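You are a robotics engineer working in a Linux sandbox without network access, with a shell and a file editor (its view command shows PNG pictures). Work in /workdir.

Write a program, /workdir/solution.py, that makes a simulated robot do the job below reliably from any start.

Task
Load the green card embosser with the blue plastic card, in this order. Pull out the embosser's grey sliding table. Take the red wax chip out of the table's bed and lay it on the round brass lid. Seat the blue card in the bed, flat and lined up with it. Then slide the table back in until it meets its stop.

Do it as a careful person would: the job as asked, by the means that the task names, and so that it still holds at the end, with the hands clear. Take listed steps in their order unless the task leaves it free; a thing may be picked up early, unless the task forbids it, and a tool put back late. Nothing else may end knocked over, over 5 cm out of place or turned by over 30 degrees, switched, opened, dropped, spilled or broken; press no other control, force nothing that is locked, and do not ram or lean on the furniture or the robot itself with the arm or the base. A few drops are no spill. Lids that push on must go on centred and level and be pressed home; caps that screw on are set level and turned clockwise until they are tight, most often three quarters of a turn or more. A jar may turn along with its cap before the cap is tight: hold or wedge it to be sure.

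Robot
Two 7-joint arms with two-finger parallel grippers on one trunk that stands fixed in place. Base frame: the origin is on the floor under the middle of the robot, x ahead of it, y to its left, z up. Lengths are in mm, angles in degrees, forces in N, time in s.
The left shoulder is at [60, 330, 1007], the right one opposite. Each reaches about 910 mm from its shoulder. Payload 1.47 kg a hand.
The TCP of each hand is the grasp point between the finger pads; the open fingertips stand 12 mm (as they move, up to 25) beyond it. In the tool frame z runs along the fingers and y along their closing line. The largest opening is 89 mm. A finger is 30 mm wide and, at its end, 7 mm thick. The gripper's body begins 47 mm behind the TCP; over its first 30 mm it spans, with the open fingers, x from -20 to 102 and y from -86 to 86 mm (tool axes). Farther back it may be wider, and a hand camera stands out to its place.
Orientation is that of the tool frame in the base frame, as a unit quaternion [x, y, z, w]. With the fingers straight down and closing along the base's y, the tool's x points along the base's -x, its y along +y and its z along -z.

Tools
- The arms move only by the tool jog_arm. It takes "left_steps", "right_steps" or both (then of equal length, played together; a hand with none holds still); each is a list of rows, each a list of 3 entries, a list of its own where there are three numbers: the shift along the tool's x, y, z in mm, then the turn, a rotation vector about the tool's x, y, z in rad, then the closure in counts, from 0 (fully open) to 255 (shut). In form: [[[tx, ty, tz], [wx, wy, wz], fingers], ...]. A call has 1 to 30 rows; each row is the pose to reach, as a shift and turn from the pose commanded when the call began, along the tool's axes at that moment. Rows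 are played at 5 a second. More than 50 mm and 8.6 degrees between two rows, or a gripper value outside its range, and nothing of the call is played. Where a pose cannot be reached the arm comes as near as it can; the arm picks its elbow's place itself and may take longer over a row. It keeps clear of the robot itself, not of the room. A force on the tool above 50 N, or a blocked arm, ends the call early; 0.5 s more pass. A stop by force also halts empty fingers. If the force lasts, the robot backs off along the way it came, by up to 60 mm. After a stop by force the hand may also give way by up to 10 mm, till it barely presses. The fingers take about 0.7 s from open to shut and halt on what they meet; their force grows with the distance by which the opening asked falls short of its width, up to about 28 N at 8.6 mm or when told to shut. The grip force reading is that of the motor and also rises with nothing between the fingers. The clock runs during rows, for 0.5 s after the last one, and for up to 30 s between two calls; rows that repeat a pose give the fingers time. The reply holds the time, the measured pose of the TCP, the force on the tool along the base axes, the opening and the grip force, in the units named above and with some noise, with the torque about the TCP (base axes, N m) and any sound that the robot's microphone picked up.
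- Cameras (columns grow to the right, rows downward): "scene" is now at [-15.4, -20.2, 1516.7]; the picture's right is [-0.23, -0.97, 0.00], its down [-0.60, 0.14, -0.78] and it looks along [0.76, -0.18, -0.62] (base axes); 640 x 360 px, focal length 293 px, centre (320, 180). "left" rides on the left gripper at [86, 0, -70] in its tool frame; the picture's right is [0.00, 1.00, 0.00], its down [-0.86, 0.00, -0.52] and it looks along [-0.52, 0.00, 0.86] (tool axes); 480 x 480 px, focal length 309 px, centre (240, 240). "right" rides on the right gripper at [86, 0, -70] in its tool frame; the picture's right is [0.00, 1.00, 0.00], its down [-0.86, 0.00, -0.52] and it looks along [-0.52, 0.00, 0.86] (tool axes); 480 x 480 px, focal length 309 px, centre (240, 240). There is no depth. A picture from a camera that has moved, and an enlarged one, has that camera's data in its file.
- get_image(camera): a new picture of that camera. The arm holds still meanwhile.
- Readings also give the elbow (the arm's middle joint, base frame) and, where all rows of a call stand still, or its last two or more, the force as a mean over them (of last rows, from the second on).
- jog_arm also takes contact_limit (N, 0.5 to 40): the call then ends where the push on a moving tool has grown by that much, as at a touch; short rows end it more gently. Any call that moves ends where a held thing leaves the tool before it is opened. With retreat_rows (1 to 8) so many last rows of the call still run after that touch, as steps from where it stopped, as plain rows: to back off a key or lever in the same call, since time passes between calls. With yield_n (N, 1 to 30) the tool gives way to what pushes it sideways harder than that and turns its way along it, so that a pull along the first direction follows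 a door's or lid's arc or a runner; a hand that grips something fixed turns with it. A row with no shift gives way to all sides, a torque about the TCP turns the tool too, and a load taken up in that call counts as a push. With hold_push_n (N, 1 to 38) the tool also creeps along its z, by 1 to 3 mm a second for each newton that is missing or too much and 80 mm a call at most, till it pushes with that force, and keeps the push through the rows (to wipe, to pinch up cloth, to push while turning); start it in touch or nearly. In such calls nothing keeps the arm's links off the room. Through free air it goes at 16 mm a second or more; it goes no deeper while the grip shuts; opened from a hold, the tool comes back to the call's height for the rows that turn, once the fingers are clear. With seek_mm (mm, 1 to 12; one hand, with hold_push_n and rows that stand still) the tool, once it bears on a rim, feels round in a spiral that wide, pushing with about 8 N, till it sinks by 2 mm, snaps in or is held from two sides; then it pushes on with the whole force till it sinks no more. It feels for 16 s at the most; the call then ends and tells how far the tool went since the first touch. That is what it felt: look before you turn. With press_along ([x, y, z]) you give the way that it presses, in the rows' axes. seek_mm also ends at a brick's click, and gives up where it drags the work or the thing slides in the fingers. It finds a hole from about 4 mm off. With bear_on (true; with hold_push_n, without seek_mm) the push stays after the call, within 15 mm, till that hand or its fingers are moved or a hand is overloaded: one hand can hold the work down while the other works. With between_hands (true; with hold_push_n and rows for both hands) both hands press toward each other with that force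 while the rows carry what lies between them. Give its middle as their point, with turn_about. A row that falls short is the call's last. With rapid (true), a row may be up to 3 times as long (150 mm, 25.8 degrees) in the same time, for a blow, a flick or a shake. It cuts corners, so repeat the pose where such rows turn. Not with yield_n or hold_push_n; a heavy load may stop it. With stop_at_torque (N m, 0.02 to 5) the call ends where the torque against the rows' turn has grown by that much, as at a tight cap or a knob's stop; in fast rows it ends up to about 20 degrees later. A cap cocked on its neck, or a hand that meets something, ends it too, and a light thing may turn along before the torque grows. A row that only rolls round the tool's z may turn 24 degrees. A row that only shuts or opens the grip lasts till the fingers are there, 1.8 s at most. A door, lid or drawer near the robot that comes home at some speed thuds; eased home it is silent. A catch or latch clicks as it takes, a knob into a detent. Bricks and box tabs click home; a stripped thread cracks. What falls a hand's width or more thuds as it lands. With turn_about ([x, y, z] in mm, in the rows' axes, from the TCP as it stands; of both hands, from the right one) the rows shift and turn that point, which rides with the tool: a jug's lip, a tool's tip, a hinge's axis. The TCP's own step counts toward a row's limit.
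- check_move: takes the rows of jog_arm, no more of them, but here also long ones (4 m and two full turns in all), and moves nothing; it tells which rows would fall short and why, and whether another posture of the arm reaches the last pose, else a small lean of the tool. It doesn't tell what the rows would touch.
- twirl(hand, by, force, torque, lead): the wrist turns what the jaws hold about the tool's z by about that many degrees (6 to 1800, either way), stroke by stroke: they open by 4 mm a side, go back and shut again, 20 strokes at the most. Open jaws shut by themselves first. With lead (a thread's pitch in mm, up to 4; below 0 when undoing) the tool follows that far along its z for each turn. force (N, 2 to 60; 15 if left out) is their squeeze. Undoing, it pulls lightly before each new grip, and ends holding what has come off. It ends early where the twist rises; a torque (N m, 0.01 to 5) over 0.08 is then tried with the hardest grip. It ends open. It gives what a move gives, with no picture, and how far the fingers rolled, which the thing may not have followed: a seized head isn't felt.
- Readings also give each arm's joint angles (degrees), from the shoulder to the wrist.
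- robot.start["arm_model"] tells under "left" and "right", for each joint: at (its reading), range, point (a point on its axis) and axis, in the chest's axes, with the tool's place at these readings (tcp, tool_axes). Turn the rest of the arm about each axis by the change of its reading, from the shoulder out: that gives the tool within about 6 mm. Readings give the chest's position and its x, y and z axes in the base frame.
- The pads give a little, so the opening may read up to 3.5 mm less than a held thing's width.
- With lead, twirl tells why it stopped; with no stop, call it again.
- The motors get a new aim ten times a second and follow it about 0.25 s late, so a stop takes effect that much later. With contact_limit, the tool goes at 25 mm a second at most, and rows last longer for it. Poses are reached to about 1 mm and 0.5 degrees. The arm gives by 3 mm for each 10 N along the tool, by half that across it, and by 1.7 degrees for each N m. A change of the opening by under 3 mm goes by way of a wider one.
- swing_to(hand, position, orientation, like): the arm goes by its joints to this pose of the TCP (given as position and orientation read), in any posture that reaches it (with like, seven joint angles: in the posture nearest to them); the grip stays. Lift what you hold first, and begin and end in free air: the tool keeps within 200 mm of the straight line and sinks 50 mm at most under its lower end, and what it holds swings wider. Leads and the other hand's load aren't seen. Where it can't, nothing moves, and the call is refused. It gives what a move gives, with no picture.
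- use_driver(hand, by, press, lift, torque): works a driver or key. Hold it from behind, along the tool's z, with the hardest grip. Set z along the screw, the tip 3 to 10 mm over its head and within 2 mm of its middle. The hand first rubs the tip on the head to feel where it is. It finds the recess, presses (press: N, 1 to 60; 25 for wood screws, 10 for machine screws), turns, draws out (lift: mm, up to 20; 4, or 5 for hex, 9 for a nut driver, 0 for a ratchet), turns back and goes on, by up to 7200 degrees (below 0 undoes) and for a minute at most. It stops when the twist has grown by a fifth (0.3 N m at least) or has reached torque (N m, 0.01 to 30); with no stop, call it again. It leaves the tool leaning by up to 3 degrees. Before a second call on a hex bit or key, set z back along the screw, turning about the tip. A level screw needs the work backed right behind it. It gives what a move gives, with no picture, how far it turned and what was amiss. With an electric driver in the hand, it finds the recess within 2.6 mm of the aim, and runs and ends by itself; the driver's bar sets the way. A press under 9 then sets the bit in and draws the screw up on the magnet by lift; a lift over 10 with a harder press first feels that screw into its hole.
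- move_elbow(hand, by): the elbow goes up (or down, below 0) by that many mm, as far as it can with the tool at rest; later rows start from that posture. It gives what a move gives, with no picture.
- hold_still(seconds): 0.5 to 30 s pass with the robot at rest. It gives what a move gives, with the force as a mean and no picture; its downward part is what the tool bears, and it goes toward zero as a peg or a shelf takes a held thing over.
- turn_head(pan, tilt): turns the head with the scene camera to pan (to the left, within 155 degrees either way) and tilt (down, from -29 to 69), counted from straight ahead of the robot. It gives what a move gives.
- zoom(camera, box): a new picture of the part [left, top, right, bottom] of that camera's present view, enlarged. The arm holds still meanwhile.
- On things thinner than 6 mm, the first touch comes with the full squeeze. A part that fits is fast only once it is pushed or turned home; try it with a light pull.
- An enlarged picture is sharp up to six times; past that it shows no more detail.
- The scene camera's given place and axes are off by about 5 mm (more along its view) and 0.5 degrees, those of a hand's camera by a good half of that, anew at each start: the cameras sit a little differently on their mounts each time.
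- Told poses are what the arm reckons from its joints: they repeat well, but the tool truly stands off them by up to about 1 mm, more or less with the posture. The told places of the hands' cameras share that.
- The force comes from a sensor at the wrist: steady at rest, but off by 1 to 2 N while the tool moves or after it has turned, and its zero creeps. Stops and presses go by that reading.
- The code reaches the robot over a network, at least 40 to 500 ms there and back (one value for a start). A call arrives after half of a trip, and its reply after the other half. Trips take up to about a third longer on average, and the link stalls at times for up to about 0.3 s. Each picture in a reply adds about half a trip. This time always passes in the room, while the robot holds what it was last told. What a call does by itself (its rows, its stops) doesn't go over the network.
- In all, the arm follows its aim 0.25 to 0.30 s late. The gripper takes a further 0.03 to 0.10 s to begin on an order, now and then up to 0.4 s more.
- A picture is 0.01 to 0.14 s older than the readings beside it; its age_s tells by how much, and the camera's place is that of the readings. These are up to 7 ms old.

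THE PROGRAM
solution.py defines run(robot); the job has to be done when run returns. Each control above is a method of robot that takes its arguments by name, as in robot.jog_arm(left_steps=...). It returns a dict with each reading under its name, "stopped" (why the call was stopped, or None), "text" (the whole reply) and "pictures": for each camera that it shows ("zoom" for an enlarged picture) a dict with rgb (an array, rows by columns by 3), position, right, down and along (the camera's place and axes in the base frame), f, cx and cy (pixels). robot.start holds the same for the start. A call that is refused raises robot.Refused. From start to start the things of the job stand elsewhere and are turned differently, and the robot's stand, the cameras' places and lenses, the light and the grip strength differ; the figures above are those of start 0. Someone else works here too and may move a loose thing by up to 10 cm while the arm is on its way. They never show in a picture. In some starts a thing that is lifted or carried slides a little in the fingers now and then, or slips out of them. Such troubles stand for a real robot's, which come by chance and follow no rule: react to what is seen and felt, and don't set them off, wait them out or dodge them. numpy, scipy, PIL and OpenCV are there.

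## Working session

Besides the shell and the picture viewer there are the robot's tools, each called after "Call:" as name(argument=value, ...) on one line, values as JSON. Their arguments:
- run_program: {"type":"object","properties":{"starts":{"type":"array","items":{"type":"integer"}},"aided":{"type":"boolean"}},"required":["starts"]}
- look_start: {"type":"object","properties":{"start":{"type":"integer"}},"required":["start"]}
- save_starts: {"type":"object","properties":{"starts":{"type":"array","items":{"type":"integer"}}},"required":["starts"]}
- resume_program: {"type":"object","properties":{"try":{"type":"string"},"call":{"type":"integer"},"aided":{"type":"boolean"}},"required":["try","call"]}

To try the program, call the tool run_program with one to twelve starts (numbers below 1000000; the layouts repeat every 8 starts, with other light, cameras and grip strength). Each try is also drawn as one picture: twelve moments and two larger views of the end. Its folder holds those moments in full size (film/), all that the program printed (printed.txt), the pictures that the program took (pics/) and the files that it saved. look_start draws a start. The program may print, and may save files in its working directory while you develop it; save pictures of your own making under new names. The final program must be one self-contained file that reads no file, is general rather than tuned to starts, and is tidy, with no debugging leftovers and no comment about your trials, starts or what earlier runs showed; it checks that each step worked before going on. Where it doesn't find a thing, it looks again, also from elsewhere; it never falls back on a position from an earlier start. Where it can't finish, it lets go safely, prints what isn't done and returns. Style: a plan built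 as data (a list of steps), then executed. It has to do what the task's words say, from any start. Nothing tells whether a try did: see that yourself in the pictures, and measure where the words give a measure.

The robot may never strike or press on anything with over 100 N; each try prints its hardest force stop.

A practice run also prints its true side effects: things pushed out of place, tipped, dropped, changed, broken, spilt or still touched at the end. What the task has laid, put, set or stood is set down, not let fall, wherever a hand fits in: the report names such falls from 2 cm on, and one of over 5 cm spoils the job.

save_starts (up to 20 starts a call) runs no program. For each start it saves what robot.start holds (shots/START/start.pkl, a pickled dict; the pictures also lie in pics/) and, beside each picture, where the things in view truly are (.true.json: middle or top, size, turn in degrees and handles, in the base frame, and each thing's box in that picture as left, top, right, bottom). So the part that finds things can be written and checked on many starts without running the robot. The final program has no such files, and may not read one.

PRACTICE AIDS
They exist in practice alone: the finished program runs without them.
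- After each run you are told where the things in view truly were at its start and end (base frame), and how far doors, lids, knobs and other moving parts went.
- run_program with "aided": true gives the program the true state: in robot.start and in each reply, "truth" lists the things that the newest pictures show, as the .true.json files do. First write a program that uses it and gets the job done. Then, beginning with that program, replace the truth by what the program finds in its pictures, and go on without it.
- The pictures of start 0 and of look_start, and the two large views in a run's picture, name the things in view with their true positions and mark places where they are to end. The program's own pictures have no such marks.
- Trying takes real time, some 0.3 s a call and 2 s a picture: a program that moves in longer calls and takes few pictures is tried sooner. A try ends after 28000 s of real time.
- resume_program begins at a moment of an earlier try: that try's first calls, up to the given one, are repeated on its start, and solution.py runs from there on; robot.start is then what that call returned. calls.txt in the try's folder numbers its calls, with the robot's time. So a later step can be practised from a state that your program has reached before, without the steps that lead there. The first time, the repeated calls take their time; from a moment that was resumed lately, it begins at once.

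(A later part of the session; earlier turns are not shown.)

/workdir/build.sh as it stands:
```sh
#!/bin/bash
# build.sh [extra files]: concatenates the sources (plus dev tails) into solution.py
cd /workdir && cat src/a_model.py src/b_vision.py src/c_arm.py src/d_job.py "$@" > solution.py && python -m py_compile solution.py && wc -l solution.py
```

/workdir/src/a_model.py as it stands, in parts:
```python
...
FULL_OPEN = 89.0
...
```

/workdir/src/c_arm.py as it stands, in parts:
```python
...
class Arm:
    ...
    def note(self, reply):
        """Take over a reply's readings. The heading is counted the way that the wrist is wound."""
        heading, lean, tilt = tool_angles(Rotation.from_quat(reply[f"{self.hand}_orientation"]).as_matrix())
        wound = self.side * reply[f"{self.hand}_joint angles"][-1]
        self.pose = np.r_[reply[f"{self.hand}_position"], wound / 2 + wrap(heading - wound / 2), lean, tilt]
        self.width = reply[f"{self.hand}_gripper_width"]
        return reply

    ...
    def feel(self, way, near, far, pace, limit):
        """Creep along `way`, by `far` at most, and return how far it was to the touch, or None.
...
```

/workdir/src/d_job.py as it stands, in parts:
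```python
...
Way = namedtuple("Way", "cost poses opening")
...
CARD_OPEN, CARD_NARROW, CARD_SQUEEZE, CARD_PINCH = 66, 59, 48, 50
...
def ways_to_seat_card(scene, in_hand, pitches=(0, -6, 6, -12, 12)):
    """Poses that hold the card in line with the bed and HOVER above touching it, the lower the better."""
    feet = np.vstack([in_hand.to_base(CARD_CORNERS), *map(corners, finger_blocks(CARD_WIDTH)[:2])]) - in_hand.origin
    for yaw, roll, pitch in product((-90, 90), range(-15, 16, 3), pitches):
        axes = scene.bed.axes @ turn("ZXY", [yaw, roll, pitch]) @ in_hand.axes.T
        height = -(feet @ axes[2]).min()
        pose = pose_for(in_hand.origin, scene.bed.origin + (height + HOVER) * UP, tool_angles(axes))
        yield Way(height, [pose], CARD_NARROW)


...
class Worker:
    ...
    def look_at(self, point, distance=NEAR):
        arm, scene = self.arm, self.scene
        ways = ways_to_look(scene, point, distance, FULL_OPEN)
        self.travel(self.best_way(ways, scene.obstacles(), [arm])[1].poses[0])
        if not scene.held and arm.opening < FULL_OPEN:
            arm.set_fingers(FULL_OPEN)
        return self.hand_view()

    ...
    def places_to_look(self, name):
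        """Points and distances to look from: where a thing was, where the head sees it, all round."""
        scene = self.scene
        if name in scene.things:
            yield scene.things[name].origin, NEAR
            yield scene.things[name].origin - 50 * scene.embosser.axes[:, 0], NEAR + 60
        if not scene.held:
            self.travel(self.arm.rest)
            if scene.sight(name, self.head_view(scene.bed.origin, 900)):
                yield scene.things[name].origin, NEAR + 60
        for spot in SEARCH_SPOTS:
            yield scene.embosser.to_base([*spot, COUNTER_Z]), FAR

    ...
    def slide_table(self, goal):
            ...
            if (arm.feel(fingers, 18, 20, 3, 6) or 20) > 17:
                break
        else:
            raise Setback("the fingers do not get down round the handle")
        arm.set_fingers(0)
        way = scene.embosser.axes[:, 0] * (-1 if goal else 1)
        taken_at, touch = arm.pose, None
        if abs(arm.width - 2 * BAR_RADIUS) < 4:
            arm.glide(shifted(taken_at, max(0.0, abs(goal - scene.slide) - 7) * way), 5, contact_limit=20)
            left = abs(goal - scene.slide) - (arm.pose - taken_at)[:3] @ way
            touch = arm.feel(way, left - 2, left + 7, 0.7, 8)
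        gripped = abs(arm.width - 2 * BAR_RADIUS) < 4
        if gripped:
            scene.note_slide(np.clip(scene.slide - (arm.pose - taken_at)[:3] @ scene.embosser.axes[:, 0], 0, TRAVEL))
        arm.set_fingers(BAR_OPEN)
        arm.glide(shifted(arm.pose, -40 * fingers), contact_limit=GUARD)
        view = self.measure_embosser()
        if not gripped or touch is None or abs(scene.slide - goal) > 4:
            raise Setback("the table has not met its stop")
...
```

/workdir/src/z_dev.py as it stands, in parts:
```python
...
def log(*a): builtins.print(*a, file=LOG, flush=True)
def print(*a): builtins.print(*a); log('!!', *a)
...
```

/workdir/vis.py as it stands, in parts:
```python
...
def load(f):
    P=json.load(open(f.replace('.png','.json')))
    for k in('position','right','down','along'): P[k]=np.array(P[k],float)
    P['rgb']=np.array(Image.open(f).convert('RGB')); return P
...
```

Call:
run_program(starts=[1,2], aided=true)

```text
start 1: the program ran to its end; ended at 23 s after 11 calls; force stops 0; side effects: none; picture: runs/010_start1/film.png
truly, at the start (base frame, mm): card embosser table middle [765.0, 120.0, 917.0], slid to 0.0 (shut 0.0, open 95.0); dye chip middle [770.0, 120.0, 930.0], turned 0.0 degrees; brass lid middle [610.0, -30.0, 905.0], turned 0.0 degrees; prepaid gift card middle [660.0, -130.0, 924.0], turned 0.0 degrees; card embosser bed top [770.0, 120.0, 924.0], turned -90.0 degrees; blank gift card middle [620.0, 360.0, 900.0], turned -86.0 degrees; card embosser lever middle [769.0, 78.0, 1154.0], turned to -0.0 degrees (shut 0.0, open 60.0)
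truly, at the end (base frame, mm): card embosser table middle [765.0, 120.0, 917.0], slid to 0.0 (shut 0.0, open 95.0); dye chip middle [770.0, 120.0, 930.0], turned 0.0 degrees; brass lid middle [610.0, -30.0, 905.0], turned 0.0 degrees; prepaid gift card middle [660.0, -130.0, 924.0], turned 0.0 degrees; card embosser bed top [770.0, 120.0, 924.0], turned -90.0 degrees; card embosser ram middle [770.0, 120.0, 1003.0], slid to 0.0 (shut 0.0, open 35.0); card embosser lever middle [769.0, 78.0, 1154.0], turned to -0.0 degrees (shut 0.0, open 60.0); cork stopper middle [660.0, -130.0, 912.0], turned 0.0 degrees; blank gift card middle [620.0, 360.0, 900.0], turned -86.0 degrees; card cupboard drawer middle [686.0, 87.0, 770.0], slid to 0.0 (shut 0.0, open 234.0); blank gift card middle [710.0, 360.0, 900.0], turned -86.0 degrees; blank gift card middle [800.0, 360.0, 900.0], turned -86.0 degrees; jar labeller crank middle [686.0, -478.0, 978.0], turned to 0.0 degrees (shut 0.0, open 360.0); jar labeller chuck middle [720.0, -350.0, 957.0], turned to 0.0 degrees (shut 0.0, open 360.0); jar labeller wheel middle [795.0, -350.0, 1000.0], turned to -0.0 degrees (shut 0.0, open 360.0); foil press power switch middle [716.0, 508.0, 936.0], turned to -22.0 degrees (shut -22.0, open 22.0)
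truly, parts that move: card embosser table slides from 0 (shut) to 95 (open) mm: 0 at the start, 0 to 0 on the way, 0 at the end; card embosser lever turns from 0 (shut) to 60 (open) degrees: -0 at the start, -0 to -0 on the way, -0 at the end; foil press lever turns from 0 (shut) to 60 (open) degrees: -0 at the start, -0 to -0 on the way, -0 at the end; jar labeller crank turns from 0 (shut) to 360 (open) degrees: 0 at the start, 0 to 0 on the way, 0 at the end; jar labeller chuck turns from 0 (shut) to 360 (open) degrees: 0 at the start, 0 to 0 on the way, 0 at the end; jar labeller wheel turns from 0 (shut) to 360 (open) degrees: -0 at the start, -0 to -0 on the way, -0 at the end; foil press power switch turns from -22 (shut) to 22 (open) degrees: -22 at the start, -22 to -22 on the way, -22 at the end; card embosser ram slides from 0 (shut) to 35 (open) mm: 0 at the start, 0 to 0 on the way, 0 at the end
Traceback (most recent call last):
  File "solution.py", line 1403, in run
    try: _run(Spy(robot))
         ~~~~^^^^^^^^^^^^
  File "solution.py", line 1342, in run
    trouble = attempt(robot, step.name, step.action, worker)
  File "solution.py", line 1399, in attempt
    log('==', name); return _attempt(robot, name, *a)
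                            ~~~~~~~~^^^^^^^^^^^^^^^^^
  File "solution.py", line 1328, in attempt
    action(*arguments)
    ~~~~~~^^^^^^^^^^^^
  File "solution.py", line 1209, in pull_table
    self.review(self.slide_table(TRAVEL), {"chip"})
                ~~~~~~~~~~~~~~~~^^^^^^^^
  File "solution.py", line 1072, in slide_table
    self.choose(lambda: ways_to_slide(scene, goal), "table", "chip", "card")
    ~~~~~~~~~~~^^^^^^^^^^^^^^^^^^^^^^^^^^^^^^^^^^^^^^^^^^^^^^^^^^^^^^^^^^^^^
  File "solution.py", line 920, in choose
    self.measure_embosser()
    ~~~~~~~~~~~~~~~~~~~~~^^
  File "solution.py", line 1029, in measure_embosser
    view = self.look_at(scene.embosser.to_base((-TRAVEL - back, side, 0)), distance)
  File "solution.py", line 1006, in look_at
    return self.hand_view()
           ~~~~~~~~~~~~~~^^
  File "solution.py", line 992, in hand_view
    picture = arm.picture()
  File "solution.py", line 662, in picture
    return self.note(self.robot.get_image(camera=self.hand))["pictures"][self.hand]
           ~~~~~~~~~^^^^^^^^^^^^^^^^^^^^^^^^^^^^^^^^^^^^^^^^
  File "solution.py", line 595, in note
    heading, lean, tilt = tool_angles(Rotation.from_quat(reply[f"{self.hand}_orientation"]).as_matrix())
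                                                         ~~~~~^^^^^^^^^^^^^^^^^^^^^^^^^^^^
KeyError: 'left_orientation'

start 2: the program ran to its end; ended at 24 s after 11 calls; force stops 0; side effects: none; picture: runs/010_start2/film.png
truly, at the start (base frame, mm): card embosser table middle [865.0, 20.0, 917.0], slid to 0.0 (shut 0.0, open 95.0); dye chip middle [870.0, 20.0, 930.0], turned 0.0 degrees; brass lid middle [710.0, -130.0, 905.0], turned 0.0 degrees; prepaid gift card middle [760.0, -230.0, 924.0], turned 0.0 degrees; card embosser bed top [870.0, 20.0, 924.0], turned -90.0 degrees
truly, at the end (base frame, mm): card embosser table middle [865.0, 20.0, 917.0], slid to 0.0 (shut 0.0, open 95.0); dye chip middle [870.0, 20.0, 930.0], turned 0.0 degrees; brass lid middle [710.0, -130.0, 905.0], turned 0.0 degrees; prepaid gift card middle [760.0, -230.0, 924.0], turned 0.0 degrees; card embosser bed top [870.0, 20.0, 924.0], turned -90.0 degrees; card embosser ram middle [870.0, 20.0, 1003.0], slid to 0.0 (shut 0.0, open 35.0); card embosser lever middle [869.0, -22.0, 1154.0], turned to -0.0 degrees (shut 0.0, open 60.0); blank gift card middle [720.0, 260.0, 900.0], turned -86.0 degrees; blank gift card middle [810.0, 260.0, 900.0], turned -86.0 degrees; card cupboard drawer middle [786.0, -13.0, 770.0], slid to 0.0 (shut 0.0, open 234.0); blank gift card middle [900.0, 260.0, 900.0], turned -86.0 degrees; foil press power switch middle [816.0, 408.0, 936.0], turned to -22.0 degrees (shut -22.0, open 22.0)
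truly, parts that move: card embosser table slides from 0 (shut) to 95 (open) mm: 0 at the start, 0 to 0 on the way, 0 at the end; card embosser ram slides from 0 (shut) to 35 (open) mm: 0 at the start, 0 to 0 on the way, 0 at the end; card embosser lever turns from 0 (shut) to 60 (open) degrees: -0 at the start, -0 to -0 on the way, -0 at the end; card cupboard drawer slides from 0 (shut) to 234 (open) mm: 0 at the start, 0 to 0 on the way, 0 at the end; foil press power switch turns from -22 (shut) to 22 (open) degrees: -22 at the start, -22 to -22 on the way, -22 at the end
Traceback (most recent call last):
  File "solution.py", line 1403, in run
    try: _run(Spy(robot))
         ~~~~^^^^^^^^^^^^
  File "solution.py", line 1342, in run
    trouble = attempt(robot, step.name, step.action, worker)
  File "solution.py", line 1399, in attempt
    log('==', name); return _attempt(robot, name, *a)
                            ~~~~~~~~^^^^^^^^^^^^^^^^^
  File "solution.py", line 1328, in attempt
    action(*arguments)
    ~~~~~~^^^^^^^^^^^^
  File "solution.py", line 1209, in pull_table
    self.review(self.slide_table(TRAVEL), {"chip"})
                ~~~~~~~~~~~~~~~~^^^^^^^^
  File "solution.py", line 1072, in slide_table
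    self.choose(lambda: ways_to_slide(scene, goal), "table", "chip", "card")
    ~~~~~~~~~~~^^^^^^^^^^^^^^^^^^^^^^^^^^^^^^^^^^^^^^^^^^^^^^^^^^^^^^^^^^^^^
  File "solution.py", line 920, in choose
    self.measure_embosser()
    ~~~~~~~~~~~~~~~~~~~~~^^
  File "solution.py", line 1029, in measure_embosser
    view = self.look_at(scene.embosser.to_base((-TRAVEL - back, side, 0)), distance)
  File "solution.py", line 1006, in look_at
    return self.hand_view()
           ~~~~~~~~~~~~~~^^
  File "solution.py", line 992, in hand_view
    picture = arm.picture()
  File "solution.py", line 662, in picture
    return self.note(self.robot.get_image(camera=self.hand))["pictures"][self.hand]
           ~~~~~~~~~^^^^^^^^^^^^^^^^^^^^^^^^^^^^^^^^^^^^^^^^
  File "solution.py", line 595, in note
    heading, lean, tilt = tool_angles(Rotation.from_quat(reply[f"{self.hand}_orientation"]).as_matrix())
                                                         ~~~~~^^^^^^^^^^^^^^^^^^^^^^^^^^^^
KeyError: 'left_orientation'
```

```bash
cd /workdir && python - <<'EOF'
s=open('src/c_arm.py').read()
s=s.replace('''        return self.note(self.robot.get_image(camera=self.hand))["pictures"][self.hand]''','''        return self.robot.get_image(camera=self.hand)["pictures"][self.hand]''')
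open('src/c_arm.py','w').write(s)
s=open('src/d_job.py').read()
s=s.replace('''        if not scene.held and arm.opening < FULL_OPEN:
''','''        if not scene.held:
''')
open('src/d_job.py','w').write(s)
EOF
wc -l src/*; ./build.sh src/z_dev.py; cut -c1-200 runs/010_start2/log.txt | head -24
```

```text
  250 src/a_model.py
  322 src/b_vision.py
   98 src/c_arm.py
  681 src/d_job.py
   54 src/z_dev.py
 1405 total
1405 solution.py
== find the embosser
1 l 28 rows -> [ 409.8  369.1 1167.3   -0.2   25.     0. ] w 88.8 F [-1.6, 3.2, 0.9] q [6, -43, -9, 128, -6, 69, -1] t 6.3   
2 r 28 rows -> [ 410.1 -370.1 1166.9    0.2   25.     0.1] w 88.8 F [1.3, 0.1, -0.2] q [8, -43, -10, 128, -7, 69, 0] t 12.8   
3 turn_head {'pan': 0, 'tilt': 38}
4 get_image {'camera': 'scene'}
5 get_image {'camera': 'scene'}
6 zoom {'camera': 'scene', 'box': [252, 122, 373, 191]}
   fit_embosser [865.9  26.  946.3   0.5  -0.2] cpu 0.1
7 get_image {'camera': 'scene'}
8 zoom {'camera': 'scene', 'box': [209, 112, 417, 229]}
   sight lid [ 702.7 -123.5  933.3    0.     0. ] TRUE ([710.0, -130.0, 905.0], 0.0, 0)
   sight card [ 756.8 -223.8  945.     0.6    1.1] TRUE ([760.0, -230.0, 924.0], 0.0, 0)
== pull the table out
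   best_way ('left', 0.0, 26, ['[778.8  25.2 964.3 -89.5   0.   32. ]', '[683.8  24.4 964.3 -89.5   0.   32. ]']) cpu 0.0
   best_way ('left', 0.0, 89.0, ['[ 717.1   24.7 1079.5    0.5   36.     0. ]']) cpu 0.0
   route ('[0. 0. 0.]', '[0. 0. 0.]') cpu 0.1
9 l 14 rows -> [ 718.2   26.3 1079.8    0.7   35.9    0. ] w 88.8 F [-2.1, 3.1, 0.7] q [19, 28, 14, 74, -31, 50, 44] t 21.9   
10 l 1 rows -> [ 716.8   24.2 1079.2    0.7   35.9    0. ] w 88.8 F [-0.1, 0.2, 0.1] q [20, 28, 13, 74, -31, 50, 45] t 23.8 {'contact_limit': 12.0}  
11 get_image {'camera': 'left'}
!! Traceback (most recent call last):
  File "solution.py", line 1403, in run
    try: _run(Spy(robot))
         ~~~~^^^^^^^^^^^^
  File "solution.py", line 1342, in run
```

Call:
run_program(starts=[1], aided=true)

```text
start 1: the program ran to its end; ended at 201 s after 83 calls; force stops 0; side effects: none; picture: runs/011_start1/film.png
truly, at the start (base frame, mm): card embosser table middle [765.0, 120.0, 917.0], slid to 0.0 (shut 0.0, open 95.0); dye chip middle [770.0, 120.0, 930.0], turned 0.0 degrees; brass lid middle [610.0, -30.0, 905.0], turned 0.0 degrees; prepaid gift card middle [660.0, -130.0, 924.0], turned 0.0 degrees; card embosser bed top [770.0, 120.0, 924.0], turned -90.0 degrees; blank gift card middle [620.0, 360.0, 900.0], turned -86.0 degrees; card embosser lever middle [769.0, 78.0, 1154.0], turned to -0.0 degrees (shut 0.0, open 60.0)
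truly, at the end (base frame, mm): card embosser table middle [765.0, 120.0, 917.0], slid to 0.0 (shut 0.0, open 95.0); dye chip middle [611.0, -30.0, 917.0], turned 1.0 degrees; brass lid middle [610.0, -30.0, 905.0], turned 0.0 degrees; prepaid gift card middle [771.0, 118.0, 924.0], turned -90.0 degrees; card embosser bed top [770.0, 120.0, 924.0], turned -90.0 degrees; blank gift card middle [620.0, 360.0, 900.0], turned -86.0 degrees; jar labeller crank middle [686.0, -478.0, 978.0], turned to 0.0 degrees (shut 0.0, open 360.0); jar labeller chuck middle [720.0, -350.0, 957.0], turned to 0.0 degrees (shut 0.0, open 360.0); blank gift card middle [710.0, 360.0, 900.0], turned -86.0 degrees; foil press power switch middle [716.0, 508.0, 936.0], turned to -22.0 degrees (shut -22.0, open 22.0); foil press lever middle [749.0, 598.0, 1154.0], turned to -0.0 degrees (shut 0.0, open 60.0); jar labeller wheel middle [795.0, -350.0, 1000.0], turned to -0.0 degrees (shut 0.0, open 360.0); cork stopper middle [660.0, -130.0, 912.0], turned 0.0 degrees
truly, parts that move: card embosser table slides from 0 (shut) to 95 (open) mm: 0 at the start, 0 to 95 on the way, 0 at the end; card embosser lever turns from 0 (shut) to 60 (open) degrees: -0 at the start, -0 to -0 on the way, -0 at the end; foil press lever turns from 0 (shut) to 60 (open) degrees: -0 at the start, -0 to -0 on the way, -0 at the end; jar labeller crank turns from 0 (shut) to 360 (open) degrees: 0 at the start, 0 to 0 on the way, 0 at the end; jar labeller chuck turns from 0 (shut) to 360 (open) degrees: 0 at the start, 0 to 0 on the way, 0 at the end; jar labeller wheel turns from 0 (shut) to 360 (open) degrees: -0 at the start, -0 to -0 on the way, -0 at the end; foil press power switch turns from -22 (shut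) to 22 (open) degrees: -22 at the start, -22 to -22 on the way, -22 at the end; card embosser ram slides from 0 (shut) to 35 (open) mm: 0 at the start, 0 to 0 on the way, 0 at the end
Done: the chip lies on the lid, the card is seated and the table is at its stop.
```

```bash
cd /workdir && cat > sl.sh <<'EOF'
#!/bin/bash
# short log
sed -e 's/  */ /g' -e 's/stopped in row [0-9]* ([a-z]* hand): the force.*/TOUCH/' -e "s/{'contact_limit': \([0-9.]*\)}/cl\1/" -e 's/ rows -> / /' -e 's/ q \[[^]]*\]//' -e 's/\[ /[/g' -e 's/ \]/]/g' -e "s/'//g" $1/log.txt | grep -v get_image | cut -c1-${2:-170}
EOF
chmod +x sl.sh; ./sl.sh runs/011_start1 | tail -n +9; python - <<'EOF'
import pickle
for n,name,r in pickle.load(open('/workdir/runs/011_start1/replies.pkl','rb')):
    if r.get('heard'): print(n,r['heard'])
EOF
```

```text
 sight card [661.9 -136.1 925.7 0. 0.5] TRUE ([660.0, -130.0, 924.0], 0.0, 0)
== pull the table out
 best_way (left, 0.0, 26, [[685.9 112.1 941.9 -89.8 0. 32.], [590.9 111.8 941.9 -89.8 0. 32.]]) cpu 0.0
 best_way (left, 0.0, 89.0, [[624.2 111.9 1057.1 0.2 36. 0.]]) cpu 0.0
 route ([0. 0. 0.], [0. 0. 0.]) cpu 0.1
9 l 11 [624.9 113.7 1056.5 0.3 35.9 0.3] w 88.8 F [-2.4, 0.8, 5.1] t 21.8 
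10 l 1 [623.7 112.9 1057.4 -0.1 36.4 -0.2] w 88.8 F [-0.3, 0.0, 0.1] t 22.8 cl12.0 
11 l 3 [623.7 110.9 1057.6 -0.1 36.4 -0.2] w 88.8 F [-0.3, 0.3, 0.2] t 25.1 
 find_mount [2.7 3.9 -1.4 -0. -0. -0.2] cpu 0.2
 fit_embosser [770.1 119.1 924.1 0. 0.5] cpu 0.1
 fit_embosser [770.1 119.1 924.2 0. 0.5] cpu 0.0
 best_way (left, 0.0, 26, [[682.5 119. 942.2 -90. 0. 32.], [588. 119. 942.2 -90. 0. 32.]]) cpu 0.0
 best_way (left, 0.0, 26, [[682.5 119. 942.2 -90. 0. 32.], [588. 119. 942.2 -90. 0. 32.]]) cpu 0.0
 route ([0. 0. 0.], [0. 0. 0.]) cpu 0.0
13 l 11 [637.5 114.5 1025.4 -45. 17.8 16.1] w 88.8 F [-0.1, -0.3, -0.4] t 29.0 
14 l 11 [650.3 120. 992.6 -89.8 0.3 32.3] w 88.8 F [0.6, -0.1, -0.3] t 32.1 cl12.0 
15 l 3 [649.9 119.5 992.2 -89.6 0.4 32.2] w 25.6 F [0.4, 0.1, -0.3] t 34.0 
16 l 2 [672.9 118.9 959.8 -90.1 -0.2 31.7] w 25.6 F [0.1, 0.0, -0.2] t 36.5 cl12.0 
17 l 7 [683.2 118.7 942.6 -90.1 -0.2 31.7] w 25.6 F [0.0, 0.0, -0.2] t 38.8 cl6 
18 l 3 [683.1 118.8 942.5 -90.1 -0.2 31.7] w 12.0 F [-0.5, -0.2, 0.0] t 40.5 
19 l 18 [595.7 119. 942.6 -90.1 -0.2 31.7] w 12.0 F [0.9, -0.9, 0.1] t 44.9 cl20 
20 l 21 [587.9 118.9 942.5 -90. -0.1 31.8] w 12.0 F [0.5, -0.3, 0.3] t 49.2 cl8 TOUCH
21 l 3 [588. 118.9 942.6 -90. -0.1 31.8] w 25.6 F [-0.4, 0.0, 0.2] t 51.3 
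22 l 2 [566.3 119.3 975.9 -90. -0.1 31.8] w 25.6 F [0.1, -0.1, -0.3] t 53.8 cl12.0 
 best_way (left, 0.0, 89.0, [[621.3 119. 1057.3 0. 36. 0.]]) cpu 0.0
 route ([0. 0. 0.], [0. 0. 0.]) cpu 0.0
23 l 14 [601.1 119.5 1027.8 -33. 22.8 11.8] w 25.6 F [-0.4, 0.0, 0.7] t 57.5 cl12.0 
24 l 8 [621.5 118.2 1058.1 0.2 36.1 -0.4] w 25.6 F [-0.4, 0.0, 1.1] t 60.0 
25 l 3 [621.4 118.3 1058. 0.1 36.1 -0.4] w 88.8 F [-0.3, 0.3, 1.3] t 61.9 
 fit_embosser [770.1 119.2 924.5 0. 95.2] cpu 0.1
 fit_embosser [770.1 119.2 924.5 -0. 95.3] cpu 0.1
 sight chip [674.6 119.5 930.3 0.2 0.6] TRUE ([675.0, 120.0, 930.0], 0.0, 0)
== find the lid, the chip and the card
 best_way (left, 0.0, 89.0, [[563.1 -36.8 1044.1 -0. 36. 0.]]) cpu 0.0
 route ([0. 0. 0.], [0. 0. 0.]) cpu 0.0
27 l 5 [563.1 -36.2 1043.5 0.1 35.9 0.1] w 88.8 F [-0.3, 0.2, 1.4] t 64.7 
28 l 3 [563. -35.8 1043.4 0.1 35.9 -0.] w 88.8 F [-0.2, 0.2, 1.6] t 66.2 
 sight lid [609.6 -30.3 911.5 0. 0.] TRUE ([610.0, -30.0, 905.0], 0.0, 0)
 sight card [659.4 -130. 924.8 -0.1 0.4] TRUE ([660.0, -130.0, 924.0], 0.0, 0)
== take the chip
 best_way (left, -4.9, 40, [[672.1 121.2 955. -34.3 32. 0.], [609.2 -30. 965.6 -34.3 32. 0.]]) cpu 0.0
 route ([0. 0. 0.], [0. 0. 0.]) cpu 0.1
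30 l 2 [589. 1.4 1027.3 -7.9 35. 0.2] w 40.0 F [-0.2, 0.1, 1.2] t 69.2 
31 l 5 [672.7 120.8 974.5 -34.7 32.1 -0.1] w 40.0 F [0.2, -0.3, -0.3] t 76.4 cl12.0 
 sight chip [674.5 120. 929.8 1. 0.6] TRUE ([675.0, 120.0, 930.0], 0.0, 0)
 best_way (left, -4.9, 40, [[671.9 121.7 954.5 -33.5 32. 0.], [609.2 -30. 965.6 -33.5 32. 0.]]) cpu 0.0
33 l 1 [672.5 121.7 974.6 -33.7 32.2 -0.1] w 40.0 F [0.0, 0.2, 0.0] t 78.2 cl12.0 
34 l 7 [671.8 121.5 953.8 -33.7 32.2 -0.1] w 40.0 F [0.2, -0.2, 0.0] t 80.5 cl4 
35 l 3 [672. 121.5 954.3 -33.3 31.8 0.1] w 18.0 F [0.2, 0.0, 0.1] t 82.4 
36 l 3 [671.8 121.7 965.4 -33.3 31.8 0.1] w 18.0 F [-0.1, 0.0, -0.1] t 83.8 cl12.0 
== lay the chip on the lid
 best_way (left, 0.0, 26, [[607. -28.9 942.6 -33.3 31.8 0.1]]) cpu 0.0
 route ([0. 0. 0.], [0. 0. 0.]) cpu 0.0
37 l 5 [606.8 -29. 966.2 -33.3 31.8 0.1] w 18.0 F [0.1, -0.1, 0.1] t 91.4 cl12.0 
 sight lid [612.4 -29.9 911.5 0. 0.] TRUE ([610.0, -30.0, 905.0], 0.0, 0)
39 l 19 [607.2 -28.7 941.5 -33.3 31.8 0.1] w 18.0 F [-0.1, -0.4, 0.6] t 96.6 cl3 TOUCH
40 l 1 [607.3 -28.5 941.5 -33.3 31.8 0.1] w 18.0 F [-0.2, 0.0, 0.4] t 97.7 cl12.0 
41 l 3 [607.2 -28.5 942.6 -33.3 31.8 0.1] w 30.4 F [-0.1, 0.0, 0.1] t 99.3 
42 l 6 [606.9 -29. 963.1 -33.3 31.8 0.1] w 30.4 F [-0.2, -0.1, -0.2] t 101.4 cl12.0 
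 best_way (left, 0.0, 89.0, [[560.9 -30.3 1044.6 -0. 36. 0.]]) cpu 0.0
 route ([0. 0. 0.], [0. 0. 0.]) cpu 0.0
43 l 5 [570.2 -29.7 1028.4 -6.6 35.2 0.] w 30.4 F [0.0, 0.2, 0.1] t 105.3 cl12.0 
44 l 1 [561.6 -29.3 1044. -0.1 35.6 0.] w 30.4 F [-0.3, 0.3, 0.3] t 106.4 
45 l 3 [560.5 -30.7 1045.2 -0.1 35.7 -0.1] w 88.8 F [-0.4, 0.0, 0.5] t 108.3 
 sight lid [611.9 -30.1 911.5 0. 0.] TRUE ([610.0, -30.0, 905.0], 0.0, 0)
 sight chip [610.2 -30.6 917.3 0.7 0.6] TRUE ([611.0, -30.0, 917.0], 1.0, 0)
== take the card
 best_way (left, 7.4, 66, [[657.7 -130. 944.1 -0.1 38. 0.], [674.7 121. 961.3 -90. 38.1 0.4]]) cpu 0.6
 route ([0. 0. 0.], [0. 0. 0.]) cpu 0.1
47 l 1 [577.8 -48. 1029.7 -0.1 36.4 -0.1] w 65.6 F [-0.1, 0.0, 0.5] t 111.7 
48 l 4 [658.3 -129.4 959.2 0. 37.9 0.1] w 65.6 F [-0.1, 0.0, 0.2] t 117.9 cl12.0 
 sight card [659.6 -130.4 925.3 0. 0.2] TRUE ([660.0, -130.0, 924.0], 0.0, 0)
 best_way (left, 7.2, 66, [[657.9 -130.4 944.7 0. 38. 0.], [674.8 121. 961.1 -90. 38. 0.2]]) cpu 0.5
50 l 1 [658.3 -130.6 958.9 -0.1 37.9 0.] w 65.6 F [0.2, 0.0, 0.0] t 120.0 cl12.0 
51 l 5 [657.9 -131. 944.4 -0.1 37.9 0.] w 65.6 F [0.1, -0.2, -0.2] t 121.9 cl4 
52 l 3 [658. -130.8 944.5 -0.1 37.9 0.] w 54.0 F [0.0, 0.1, 0.0] t 124.1 
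53 l 5 [657.9 -131. 963.3 -0.1 38.2 0.] w 54.0 F [-0.2, 0.3, 0.2] t 125.9 cl12.0 
== seat the card in the bed
 measure_held_card ([-11.3 -0.2 17.6], [659.9 -130.8 942.5], [-0. -0.5 0.], TRUE, ([660.0, -130.0, 943.0], 0.0, 1)) cpu 0.1
 best_way (left, 6.0, 59, [[674.5 123.4 961. -90. 44.2 0.5]]) cpu 0.0
 route ([0. 0. 0.], [-30. 0. 0.]) cpu 0.2
55 l 13 [644.1 122.5 961. -90. 44.5 0.1] w 54.0 F [1.5, -0.2, -2.3] t 137.9 cl12.0 
56 l 1 [674. 124.3 960.6 -90. 43.8 0.5] w 54.0 F [-0.2, 0.4, -0.3] t 140.0 cl12.0 
 measure_held_card ([-11.7 -0.1 16.8], [674.3 121.1 940.3], [90. 0.3 5.9], TRUE, ([674.0, 121.0, 941.0], -90.0, 6)) cpu 0.2
 best_way (left, 6.5, 59, [[674.4 122.5 961.2 -89.9 43.9 0.8]]) cpu 0.0
 route ([0. 0. 0.], [0. 0. 0.]) cpu 0.0
58 l 1 [674.7 122.4 961.9 -90.1 43.8 1.1] w 54.0 F [0.1, -0.1, 0.0] t 141.8 cl12.0 
59 l 11 [674.9 122.3 951. -90. 43.9 1.] w 54.0 F [0.1, 0.1, 0.6] t 144.8 cl3 TOUCH
60 l 1 [674.9 122.3 951.1 -89.9 43.9 1.1] w 54.0 F [0.1, -0.1, 0.3] t 145.9 cl12.0 
61 l 3 [674.9 122.3 951.1 -89.9 43.9 1.1] w 60.0 F [0.0, 0.1, 0.1] t 147.6 
62 l 3 [674.8 122.3 959.7 -89.9 43.9 1.1] w 60.4 F [0.0, -0.1, 0.0] t 149.0 cl12.0 
 best_way (left, 0.0, 89.0, [[621.3 119.2 1057.6 -0. 36. 0.]]) cpu 0.0
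 route ([0. 0. 0.], [0. 0. 0.]) cpu 0.0
63 l 10 [636. 120.3 1030.1 -25.5 38.5 0.3] w 60.0 F [-1.2, 0.0, 2.0] t 153.3 cl12.0 
64 l 4 [622.2 120.6 1057.2 -0.1 35.9 0.] w 60.0 F [-1.2, -0.1, 2.0] t 155.0 
65 l 1 [620.9 118. 1057.2 -0.3 35.9 0.2] w 60.0 F [0.1, -0.2, 0.2] t 156.0 cl12.0 
66 l 3 [621. 118.2 1057.3 -0.3 35.9 -0.] w 88.8 F [-0.2, -0.1, 0.1] t 157.9 
 fit_embosser [769.8 119.2 924.3 0. 94.9] cpu 0.1
 fit_embosser [769.8 119.2 924.4 0. 94.9] cpu 0.1
 sight chip [609.7 -29.9 917.9 175.7 0.1] TRUE ([611.0, -30.0, 917.0], 1.0, 0)
 sight card [675.4 117.6 925.3 90. 0.] TRUE ([676.0, 118.0, 924.0], -90.0, 0)
== slide the table in to its stop
 best_way (left, 0.0, 26, [[587.9 119.1 942.5 -90. 0. 32.], [682.8 119.2 942.5 -90. 0. 32.]]) cpu 0.0
 best_way (left, 0.0, 26, [[587.9 119.1 942.5 -90. 0. 32.], [682.8 119.2 942.5 -90. 0. 32.]]) cpu 0.0
 route ([0. 0. 0.], [0. 0. 0.]) cpu 0.0
68 l 10 [591.6 118.7 1028.5 -41. 19.7 14.6] w 88.8 F [-0.1, -0.1, -0.5] t 162.5 
69 l 12 [555.8 119.1 993.1 -89.4 0.2 31.9] w 88.8 F [0.4, -0.3, -0.5] t 166.5 cl12.0 
70 l 3 [555.8 118.8 993.3 -89.8 0.2 31.8] w 25.6 F [0.2, 0.0, -0.4] t 168.4 
71 l 2 [577.4 119.2 959.8 -90. -0.2 32.1] w 25.6 F [-0.2, -0.2, 0.0] t 170.9 cl12.0 
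72 l 7 [588.3 118.8 942.6 -90.2 -0.3 32.1] w 25.6 F [0.2, 0.0, -0.2] t 173.2 cl6 
73 l 3 [588.1 118.7 942.4 -90.2 -0.3 32.1] w 12.0 F [-0.6, 0.2, 0.0] t 174.9 
74 l 18 [675.3 119. 942.3 -90.1 -0.4 32.] w 12.0 F [-1.2, -3.0, 0.0] t 179.4 cl20 
75 l 22 [682.8 118.8 942.2 -90.1 -0.4 31.8] w 12.0 F [-1.2, -0.9, -0.1] t 183.4 cl8 TOUCH
76 l 3 [683.3 119.6 942.4 -90.1 -0.2 32.] w 25.6 F [0.0, 0.0, 0.0] t 185.1 
77 l 2 [661.7 119.5 975.8 -90.1 -0.4 31.8] w 25.6 F [0.1, 0.3, 0.1] t 187.5 cl12.0 
 best_way (left, 0.0, 89.0, [[621. 119.1 1057.6 0. 36. 0.]]) cpu 0.0
 route ([0. 0. 0.], [0. 0. 0.]) cpu 0.0
78 l 14 [636. 120. 1028. -32.8 23.2 11.4] w 25.6 F [-0.6, -0.1, 0.4] t 191.2 cl12.0 
79 l 8 [621.2 119. 1057.9 0.1 35.7 0.1] w 25.6 F [-0.3, 0.2, 0.9] t 193.8 
80 l 3 [621.2 118.6 1058. 0.1 35.7 0.2] w 88.8 F [-0.1, 0.0, 0.8] t 195.6 
 fit_embosser [770.1 119.4 924.3 -0. 1.1] cpu 0.0
 fit_embosser [770.2 119.4 924.3 -0.1 1.1] cpu 0.0
 sight chip [609.8 -29.7 917.9 175.8 0.2] TRUE ([611.0, -30.0, 917.0], 1.0, 0)
 sight card [770.3 117.8 925.4 90. 0.3] TRUE ([771.0, 118.0, 924.0], -90.0, 0)
== clear the hands
 route ([0. 0. 0.], [0. 0. 0.]) cpu 0.1
82 l 10 [409.3 369.5 1166. -0.1 25.3 -0.2] w 88.8 F [-0.5, 0.0, 0.6] t 199.6 
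83 l 1 [410.3 369.8 1167.3 0.1 25.2 -0.1] w 88.8 F [-0.1, -0.2, -0.1] t 200.6 cl12.0 
!! Done: the chip lies on the lid, the card is seated and the table is at its stop.
75 thud
```

```bash
cd /workdir && python - <<'EOF'
s=open('src/d_job.py').read()
s=s.replace("yield Way(height, [pose], CARD_NARROW)","yield Way(height + (abs(roll) + abs(pitch)) / 2, [pose], CARD_NARROW)")
s=s.replace("abs(goal - scene.slide) - 7) * way), 5","abs(goal - scene.slide) - 14) * way), 5")
s=s.replace("arm.feel(way, left - 2, left + 7, 0.7, 8)","arm.feel(way, left - 2, left + 7, 0.75, 8)")
open('src/d_job.py','w').write(s)
EOF
./build.sh src/z_dev.py
```

```text
1405 solution.py
```

Call:
run_program(starts=[2,8], aided=true)

```text
start 2: the program ran to its end; ended at 220 s after 88 calls; force stops 0; side effects: none; picture: runs/012_start2/film.png
truly, at the start (base frame, mm): card embosser table middle [865.0, 20.0, 917.0], slid to 0.0 (shut 0.0, open 95.0); dye chip middle [870.0, 20.0, 930.0], turned 0.0 degrees; brass lid middle [710.0, -130.0, 905.0], turned 0.0 degrees; prepaid gift card middle [760.0, -230.0, 924.0], turned 0.0 degrees; card embosser bed top [870.0, 20.0, 924.0], turned -90.0 degrees
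truly, at the end (base frame, mm): card embosser table middle [865.0, 20.0, 917.0], slid to 0.1 (shut 0.0, open 95.0); dye chip middle [714.0, -130.0, 917.0], turned 1.0 degrees; brass lid middle [710.0, -130.0, 905.0], turned 0.0 degrees; prepaid gift card middle [869.0, 19.0, 924.0], turned 90.0 degrees; card embosser bed top [870.0, 20.0, 924.0], turned -90.0 degrees; blank gift card middle [720.0, 260.0, 900.0], turned -86.0 degrees
truly, parts that move: card embosser table slides from 0 (shut) to 95 (open) mm: 0 at the start, 0 to 95 on the way, 0.1 at the end; card embosser ram slides from 0 (shut) to 35 (open) mm: 0 at the start, 0 to 0 on the way, 0 at the end; card embosser lever turns from 0 (shut) to 60 (open) degrees: -0 at the start, -0 to -0 on the way, -0 at the end; card cupboard drawer slides from 0 (shut) to 234 (open) mm: 0 at the start, 0 to 0 on the way, 0 at the end; foil press power switch turns from -22 (shut) to 22 (open) degrees: -22 at the start, -22 to -22 on the way, -22 at the end; jar labeller chuck turns from 0 (shut) to 360 (open) degrees: 0 at the start, 0 to 0 on the way, 0 at the end; jar labeller wheel turns from 0 (shut) to 360 (open) degrees: -0 at the start, -0 to -0 on the way, -0 at the end; jar labeller roller slides from 0 (shut) to 30 (open) mm: 0 at the start, 0 to 0 on the way, 0 at the end
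Done: the chip lies on the lid, the card is seated and the table is at its stop.

start 8: the program ran to its end; ended at 202 s after 83 calls; force stops 0; side effects: none; picture: runs/012_start8/film.png
truly, at the start (base frame, mm): card embosser table middle [815.0, 170.0, 917.0], slid to 0.0 (shut 0.0, open 95.0); dye chip middle [820.0, 170.0, 930.0], turned 0.0 degrees; brass lid middle [660.0, 20.0, 905.0], turned 0.0 degrees; prepaid gift card middle [710.0, -80.0, 924.0], turned 0.0 degrees; card embosser bed top [820.0, 170.0, 924.0], turned -90.0 degrees
truly, at the end (base frame, mm): card embosser table middle [815.0, 170.0, 917.0], slid to 0.0 (shut 0.0, open 95.0); dye chip middle [665.0, 18.0, 917.0], turned 1.0 degrees; brass lid middle [660.0, 20.0, 905.0], turned 0.0 degrees; prepaid gift card middle [820.0, 170.0, 924.0], turned -91.0 degrees; card embosser bed top [820.0, 170.0, 924.0], turned -90.0 degrees; blank gift card middle [670.0, 410.0, 900.0], turned -86.0 degrees; jar labeller crank middle [736.0, -428.0, 978.0], turned to 0.0 degrees (shut 0.0, open 360.0); jar labeller chuck middle [770.0, -300.0, 957.0], turned to 0.0 degrees (shut 0.0, open 360.0); blank gift card middle [760.0, 410.0, 900.0], turned -86.0 degrees
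truly, parts that move: card embosser table slides from 0 (shut) to 95 (open) mm: 0 at the start, 0 to 95 on the way, 0 at the end; jar labeller crank turns from 0 (shut) to 360 (open) degrees: 0 at the start, 0 to 0 on the way, 0 at the end; jar labeller chuck turns from 0 (shut) to 360 (open) degrees: 0 at the start, 0 to 0 on the way, 0 at the end; card embosser ram slides from 0 (shut) to 35 (open) mm: 0 at the start, 0 to 0 on the way, 0 at the end; card embosser lever turns from 0 (shut) to 60 (open) degrees: -0 at the start, -0 to -0 on the way, -0 at the end; card cupboard drawer slides from 0 (shut) to 234 (open) mm: 0 at the start, 0 to 0 on the way, 0 at the end; foil press power switch turns from -22 (shut) to 22 (open) degrees: -22 at the start, -22 to -22 on the way, -22 at the end; jar labeller wheel turns from 0 (shut) to 360 (open) degrees: -0 at the start, -0 to -0 on the way, -0 at the end
Done: the chip lies on the lid, the card is seated and the table is at its stop.
```

```bash
cd /workdir && ./sl.sh runs/012_start2 150 | grep -E "^==|sight|held|mount|thud|!!|TOUCH" | tail -n +4; grep -h "^[0-9]* r " runs/012_start2/log.txt | sed -e 's/.* q //' -e 's/ t .*//' | awk 'NR%4==0' | tr '\n' ' '; grep -c thud runs/012*/log.txt; grep "sight lid" runs/012_start8/log.txt
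```

```text
== pull the table out
 find_mount [5.7 -3. 2.3 0. -0. -0.1] cpu 0.2
19 l 29 [689. 21.2 942.5 -89.9 0.4 32.] w 12.0 F [0.7, 1.8, 0.4] t 49.5 cl8 TOUCH
 sight chip [775.8 20.8 930.9 -0.2 0.5] TRUE ([775.0, 20.0, 930.0], 0.0, 0)
== find the lid, the chip and the card
 sight lid [714.7 -129.6 912. 0. 0.] TRUE ([710.0, -130.0, 905.0], 0.0, 0)
 sight card [760.4 -228.4 926.2 -0.1 0.4] TRUE ([760.0, -230.0, 924.0], 0.0, 0)
== take the chip
 sight chip [776.1 21.2 930. 0.7 0.7] TRUE ([775.0, 20.0, 930.0], 0.0, 0)
== lay the chip on the lid
 sight lid [713.9 -129.3 912. 0. 0.] TRUE ([710.0, -130.0, 905.0], 0.0, 0)
38 l 19 [712.6 -127. 941.5 -34.1 31.9 0.1] w 18.4 F [-0.2, 0.1, 0.6] t 95.4 cl3 TOUCH
 sight lid [714.7 -129.9 912. 0. 0.] TRUE ([710.0, -130.0, 905.0], 0.0, 0)
 sight chip [715.6 -129.1 917.8 -179.9 0.4] TRUE ([714.0, -130.0, 917.0], 1.0, 0)
== take the card
 find_mount [-0. -3.5 0.3 0. 0. -0.] cpu 0.1
 sight card [759.2 -229.3 925.8 -179.9 0.7] TRUE ([760.0, -230.0, 924.0], 0.0, 0)
== seat the card in the bed
 measure_held_card ([-10.5 -0.4 19.8], [760.1 -231.3 940.4], [179.9 0.5 0.1], TRUE, ([761.0, -232.0, 941.0], 0.0, 1)) cpu 0.1
 measure_held_card ([-9.5 1. 20.5], [775.3 21.4 943.9], [90. -8.5 0.1], TRUE, ([774.0, 21.0, 945.0], 90.0, 9)) cpu 0.1
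65 r 11 [770.5 9.9 953.7 89.8 51.9 -8.5] w 54.0 F [0.1, 0.8, 1.3] t 160.6 cl3 TOUCH
 sight chip [713.4 -127.8 917.6 -3.1 0.2] TRUE ([714.0, -130.0, 917.0], 1.0, 0)
 sight card [772.9 19.9 925. 90.3 1.] TRUE ([774.0, 19.0, 924.0], 90.0, 0)
== slide the table in to its stop
80 r 30 [782.8 20.3 942.7 -90.1 0.1 32.1] w 12.0 F [0.3, 0.3, 3.1] t 197.5 cl8 TOUCH
 sight chip [713.5 -127.9 917.6 -3. 0.2] TRUE ([714.0, -130.0, 917.0], 1.0, 0)
 sight card [867.9 20. 923.8 90. 0.4] TRUE ([869.0, 19.0, 924.0], 90.0, 0)
== clear the hands
!! Done: the chip lies on the lid, the card is seated and the table is at its stop.
[24, 35, 14, 67, -34, 52, 48] [24, 29, -26, 103, -73, -7, 83] [-8, 80, 84, 42, -35, 62, -71] [-10, 81, 83, 45, -35, 60, -71] [10, 39, 37, 67, -52, 58, 55] [13, 28, 28, 89, -43, 46, 150] [17, 53, 24, 56, -45, 51, 140] [16, 37, 26, 69, -41, 55, 141] [-16, -42, 5, 128, 9, 69, -14] runs/012_start2/log.txt:1
runs/012_start8/log.txt:1
   sight lid [658.9  12.1 914.5   0.    0. ] TRUE ([660.0, 20.0, 905.0], 0.0, 0)
   sight lid [663.4  20.  910.7   0.    0. ] TRUE ([660.0, 20.0, 905.0], 0.0, 0)
   sight lid [662.1  20.9 910.7   0.    0. ] TRUE ([660.0, 20.0, 905.0], 0.0, 0)
   sight lid [659.8  20.5 910.7   0.    0. ] TRUE ([660.0, 20.0, 905.0], 0.0, 0)
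```

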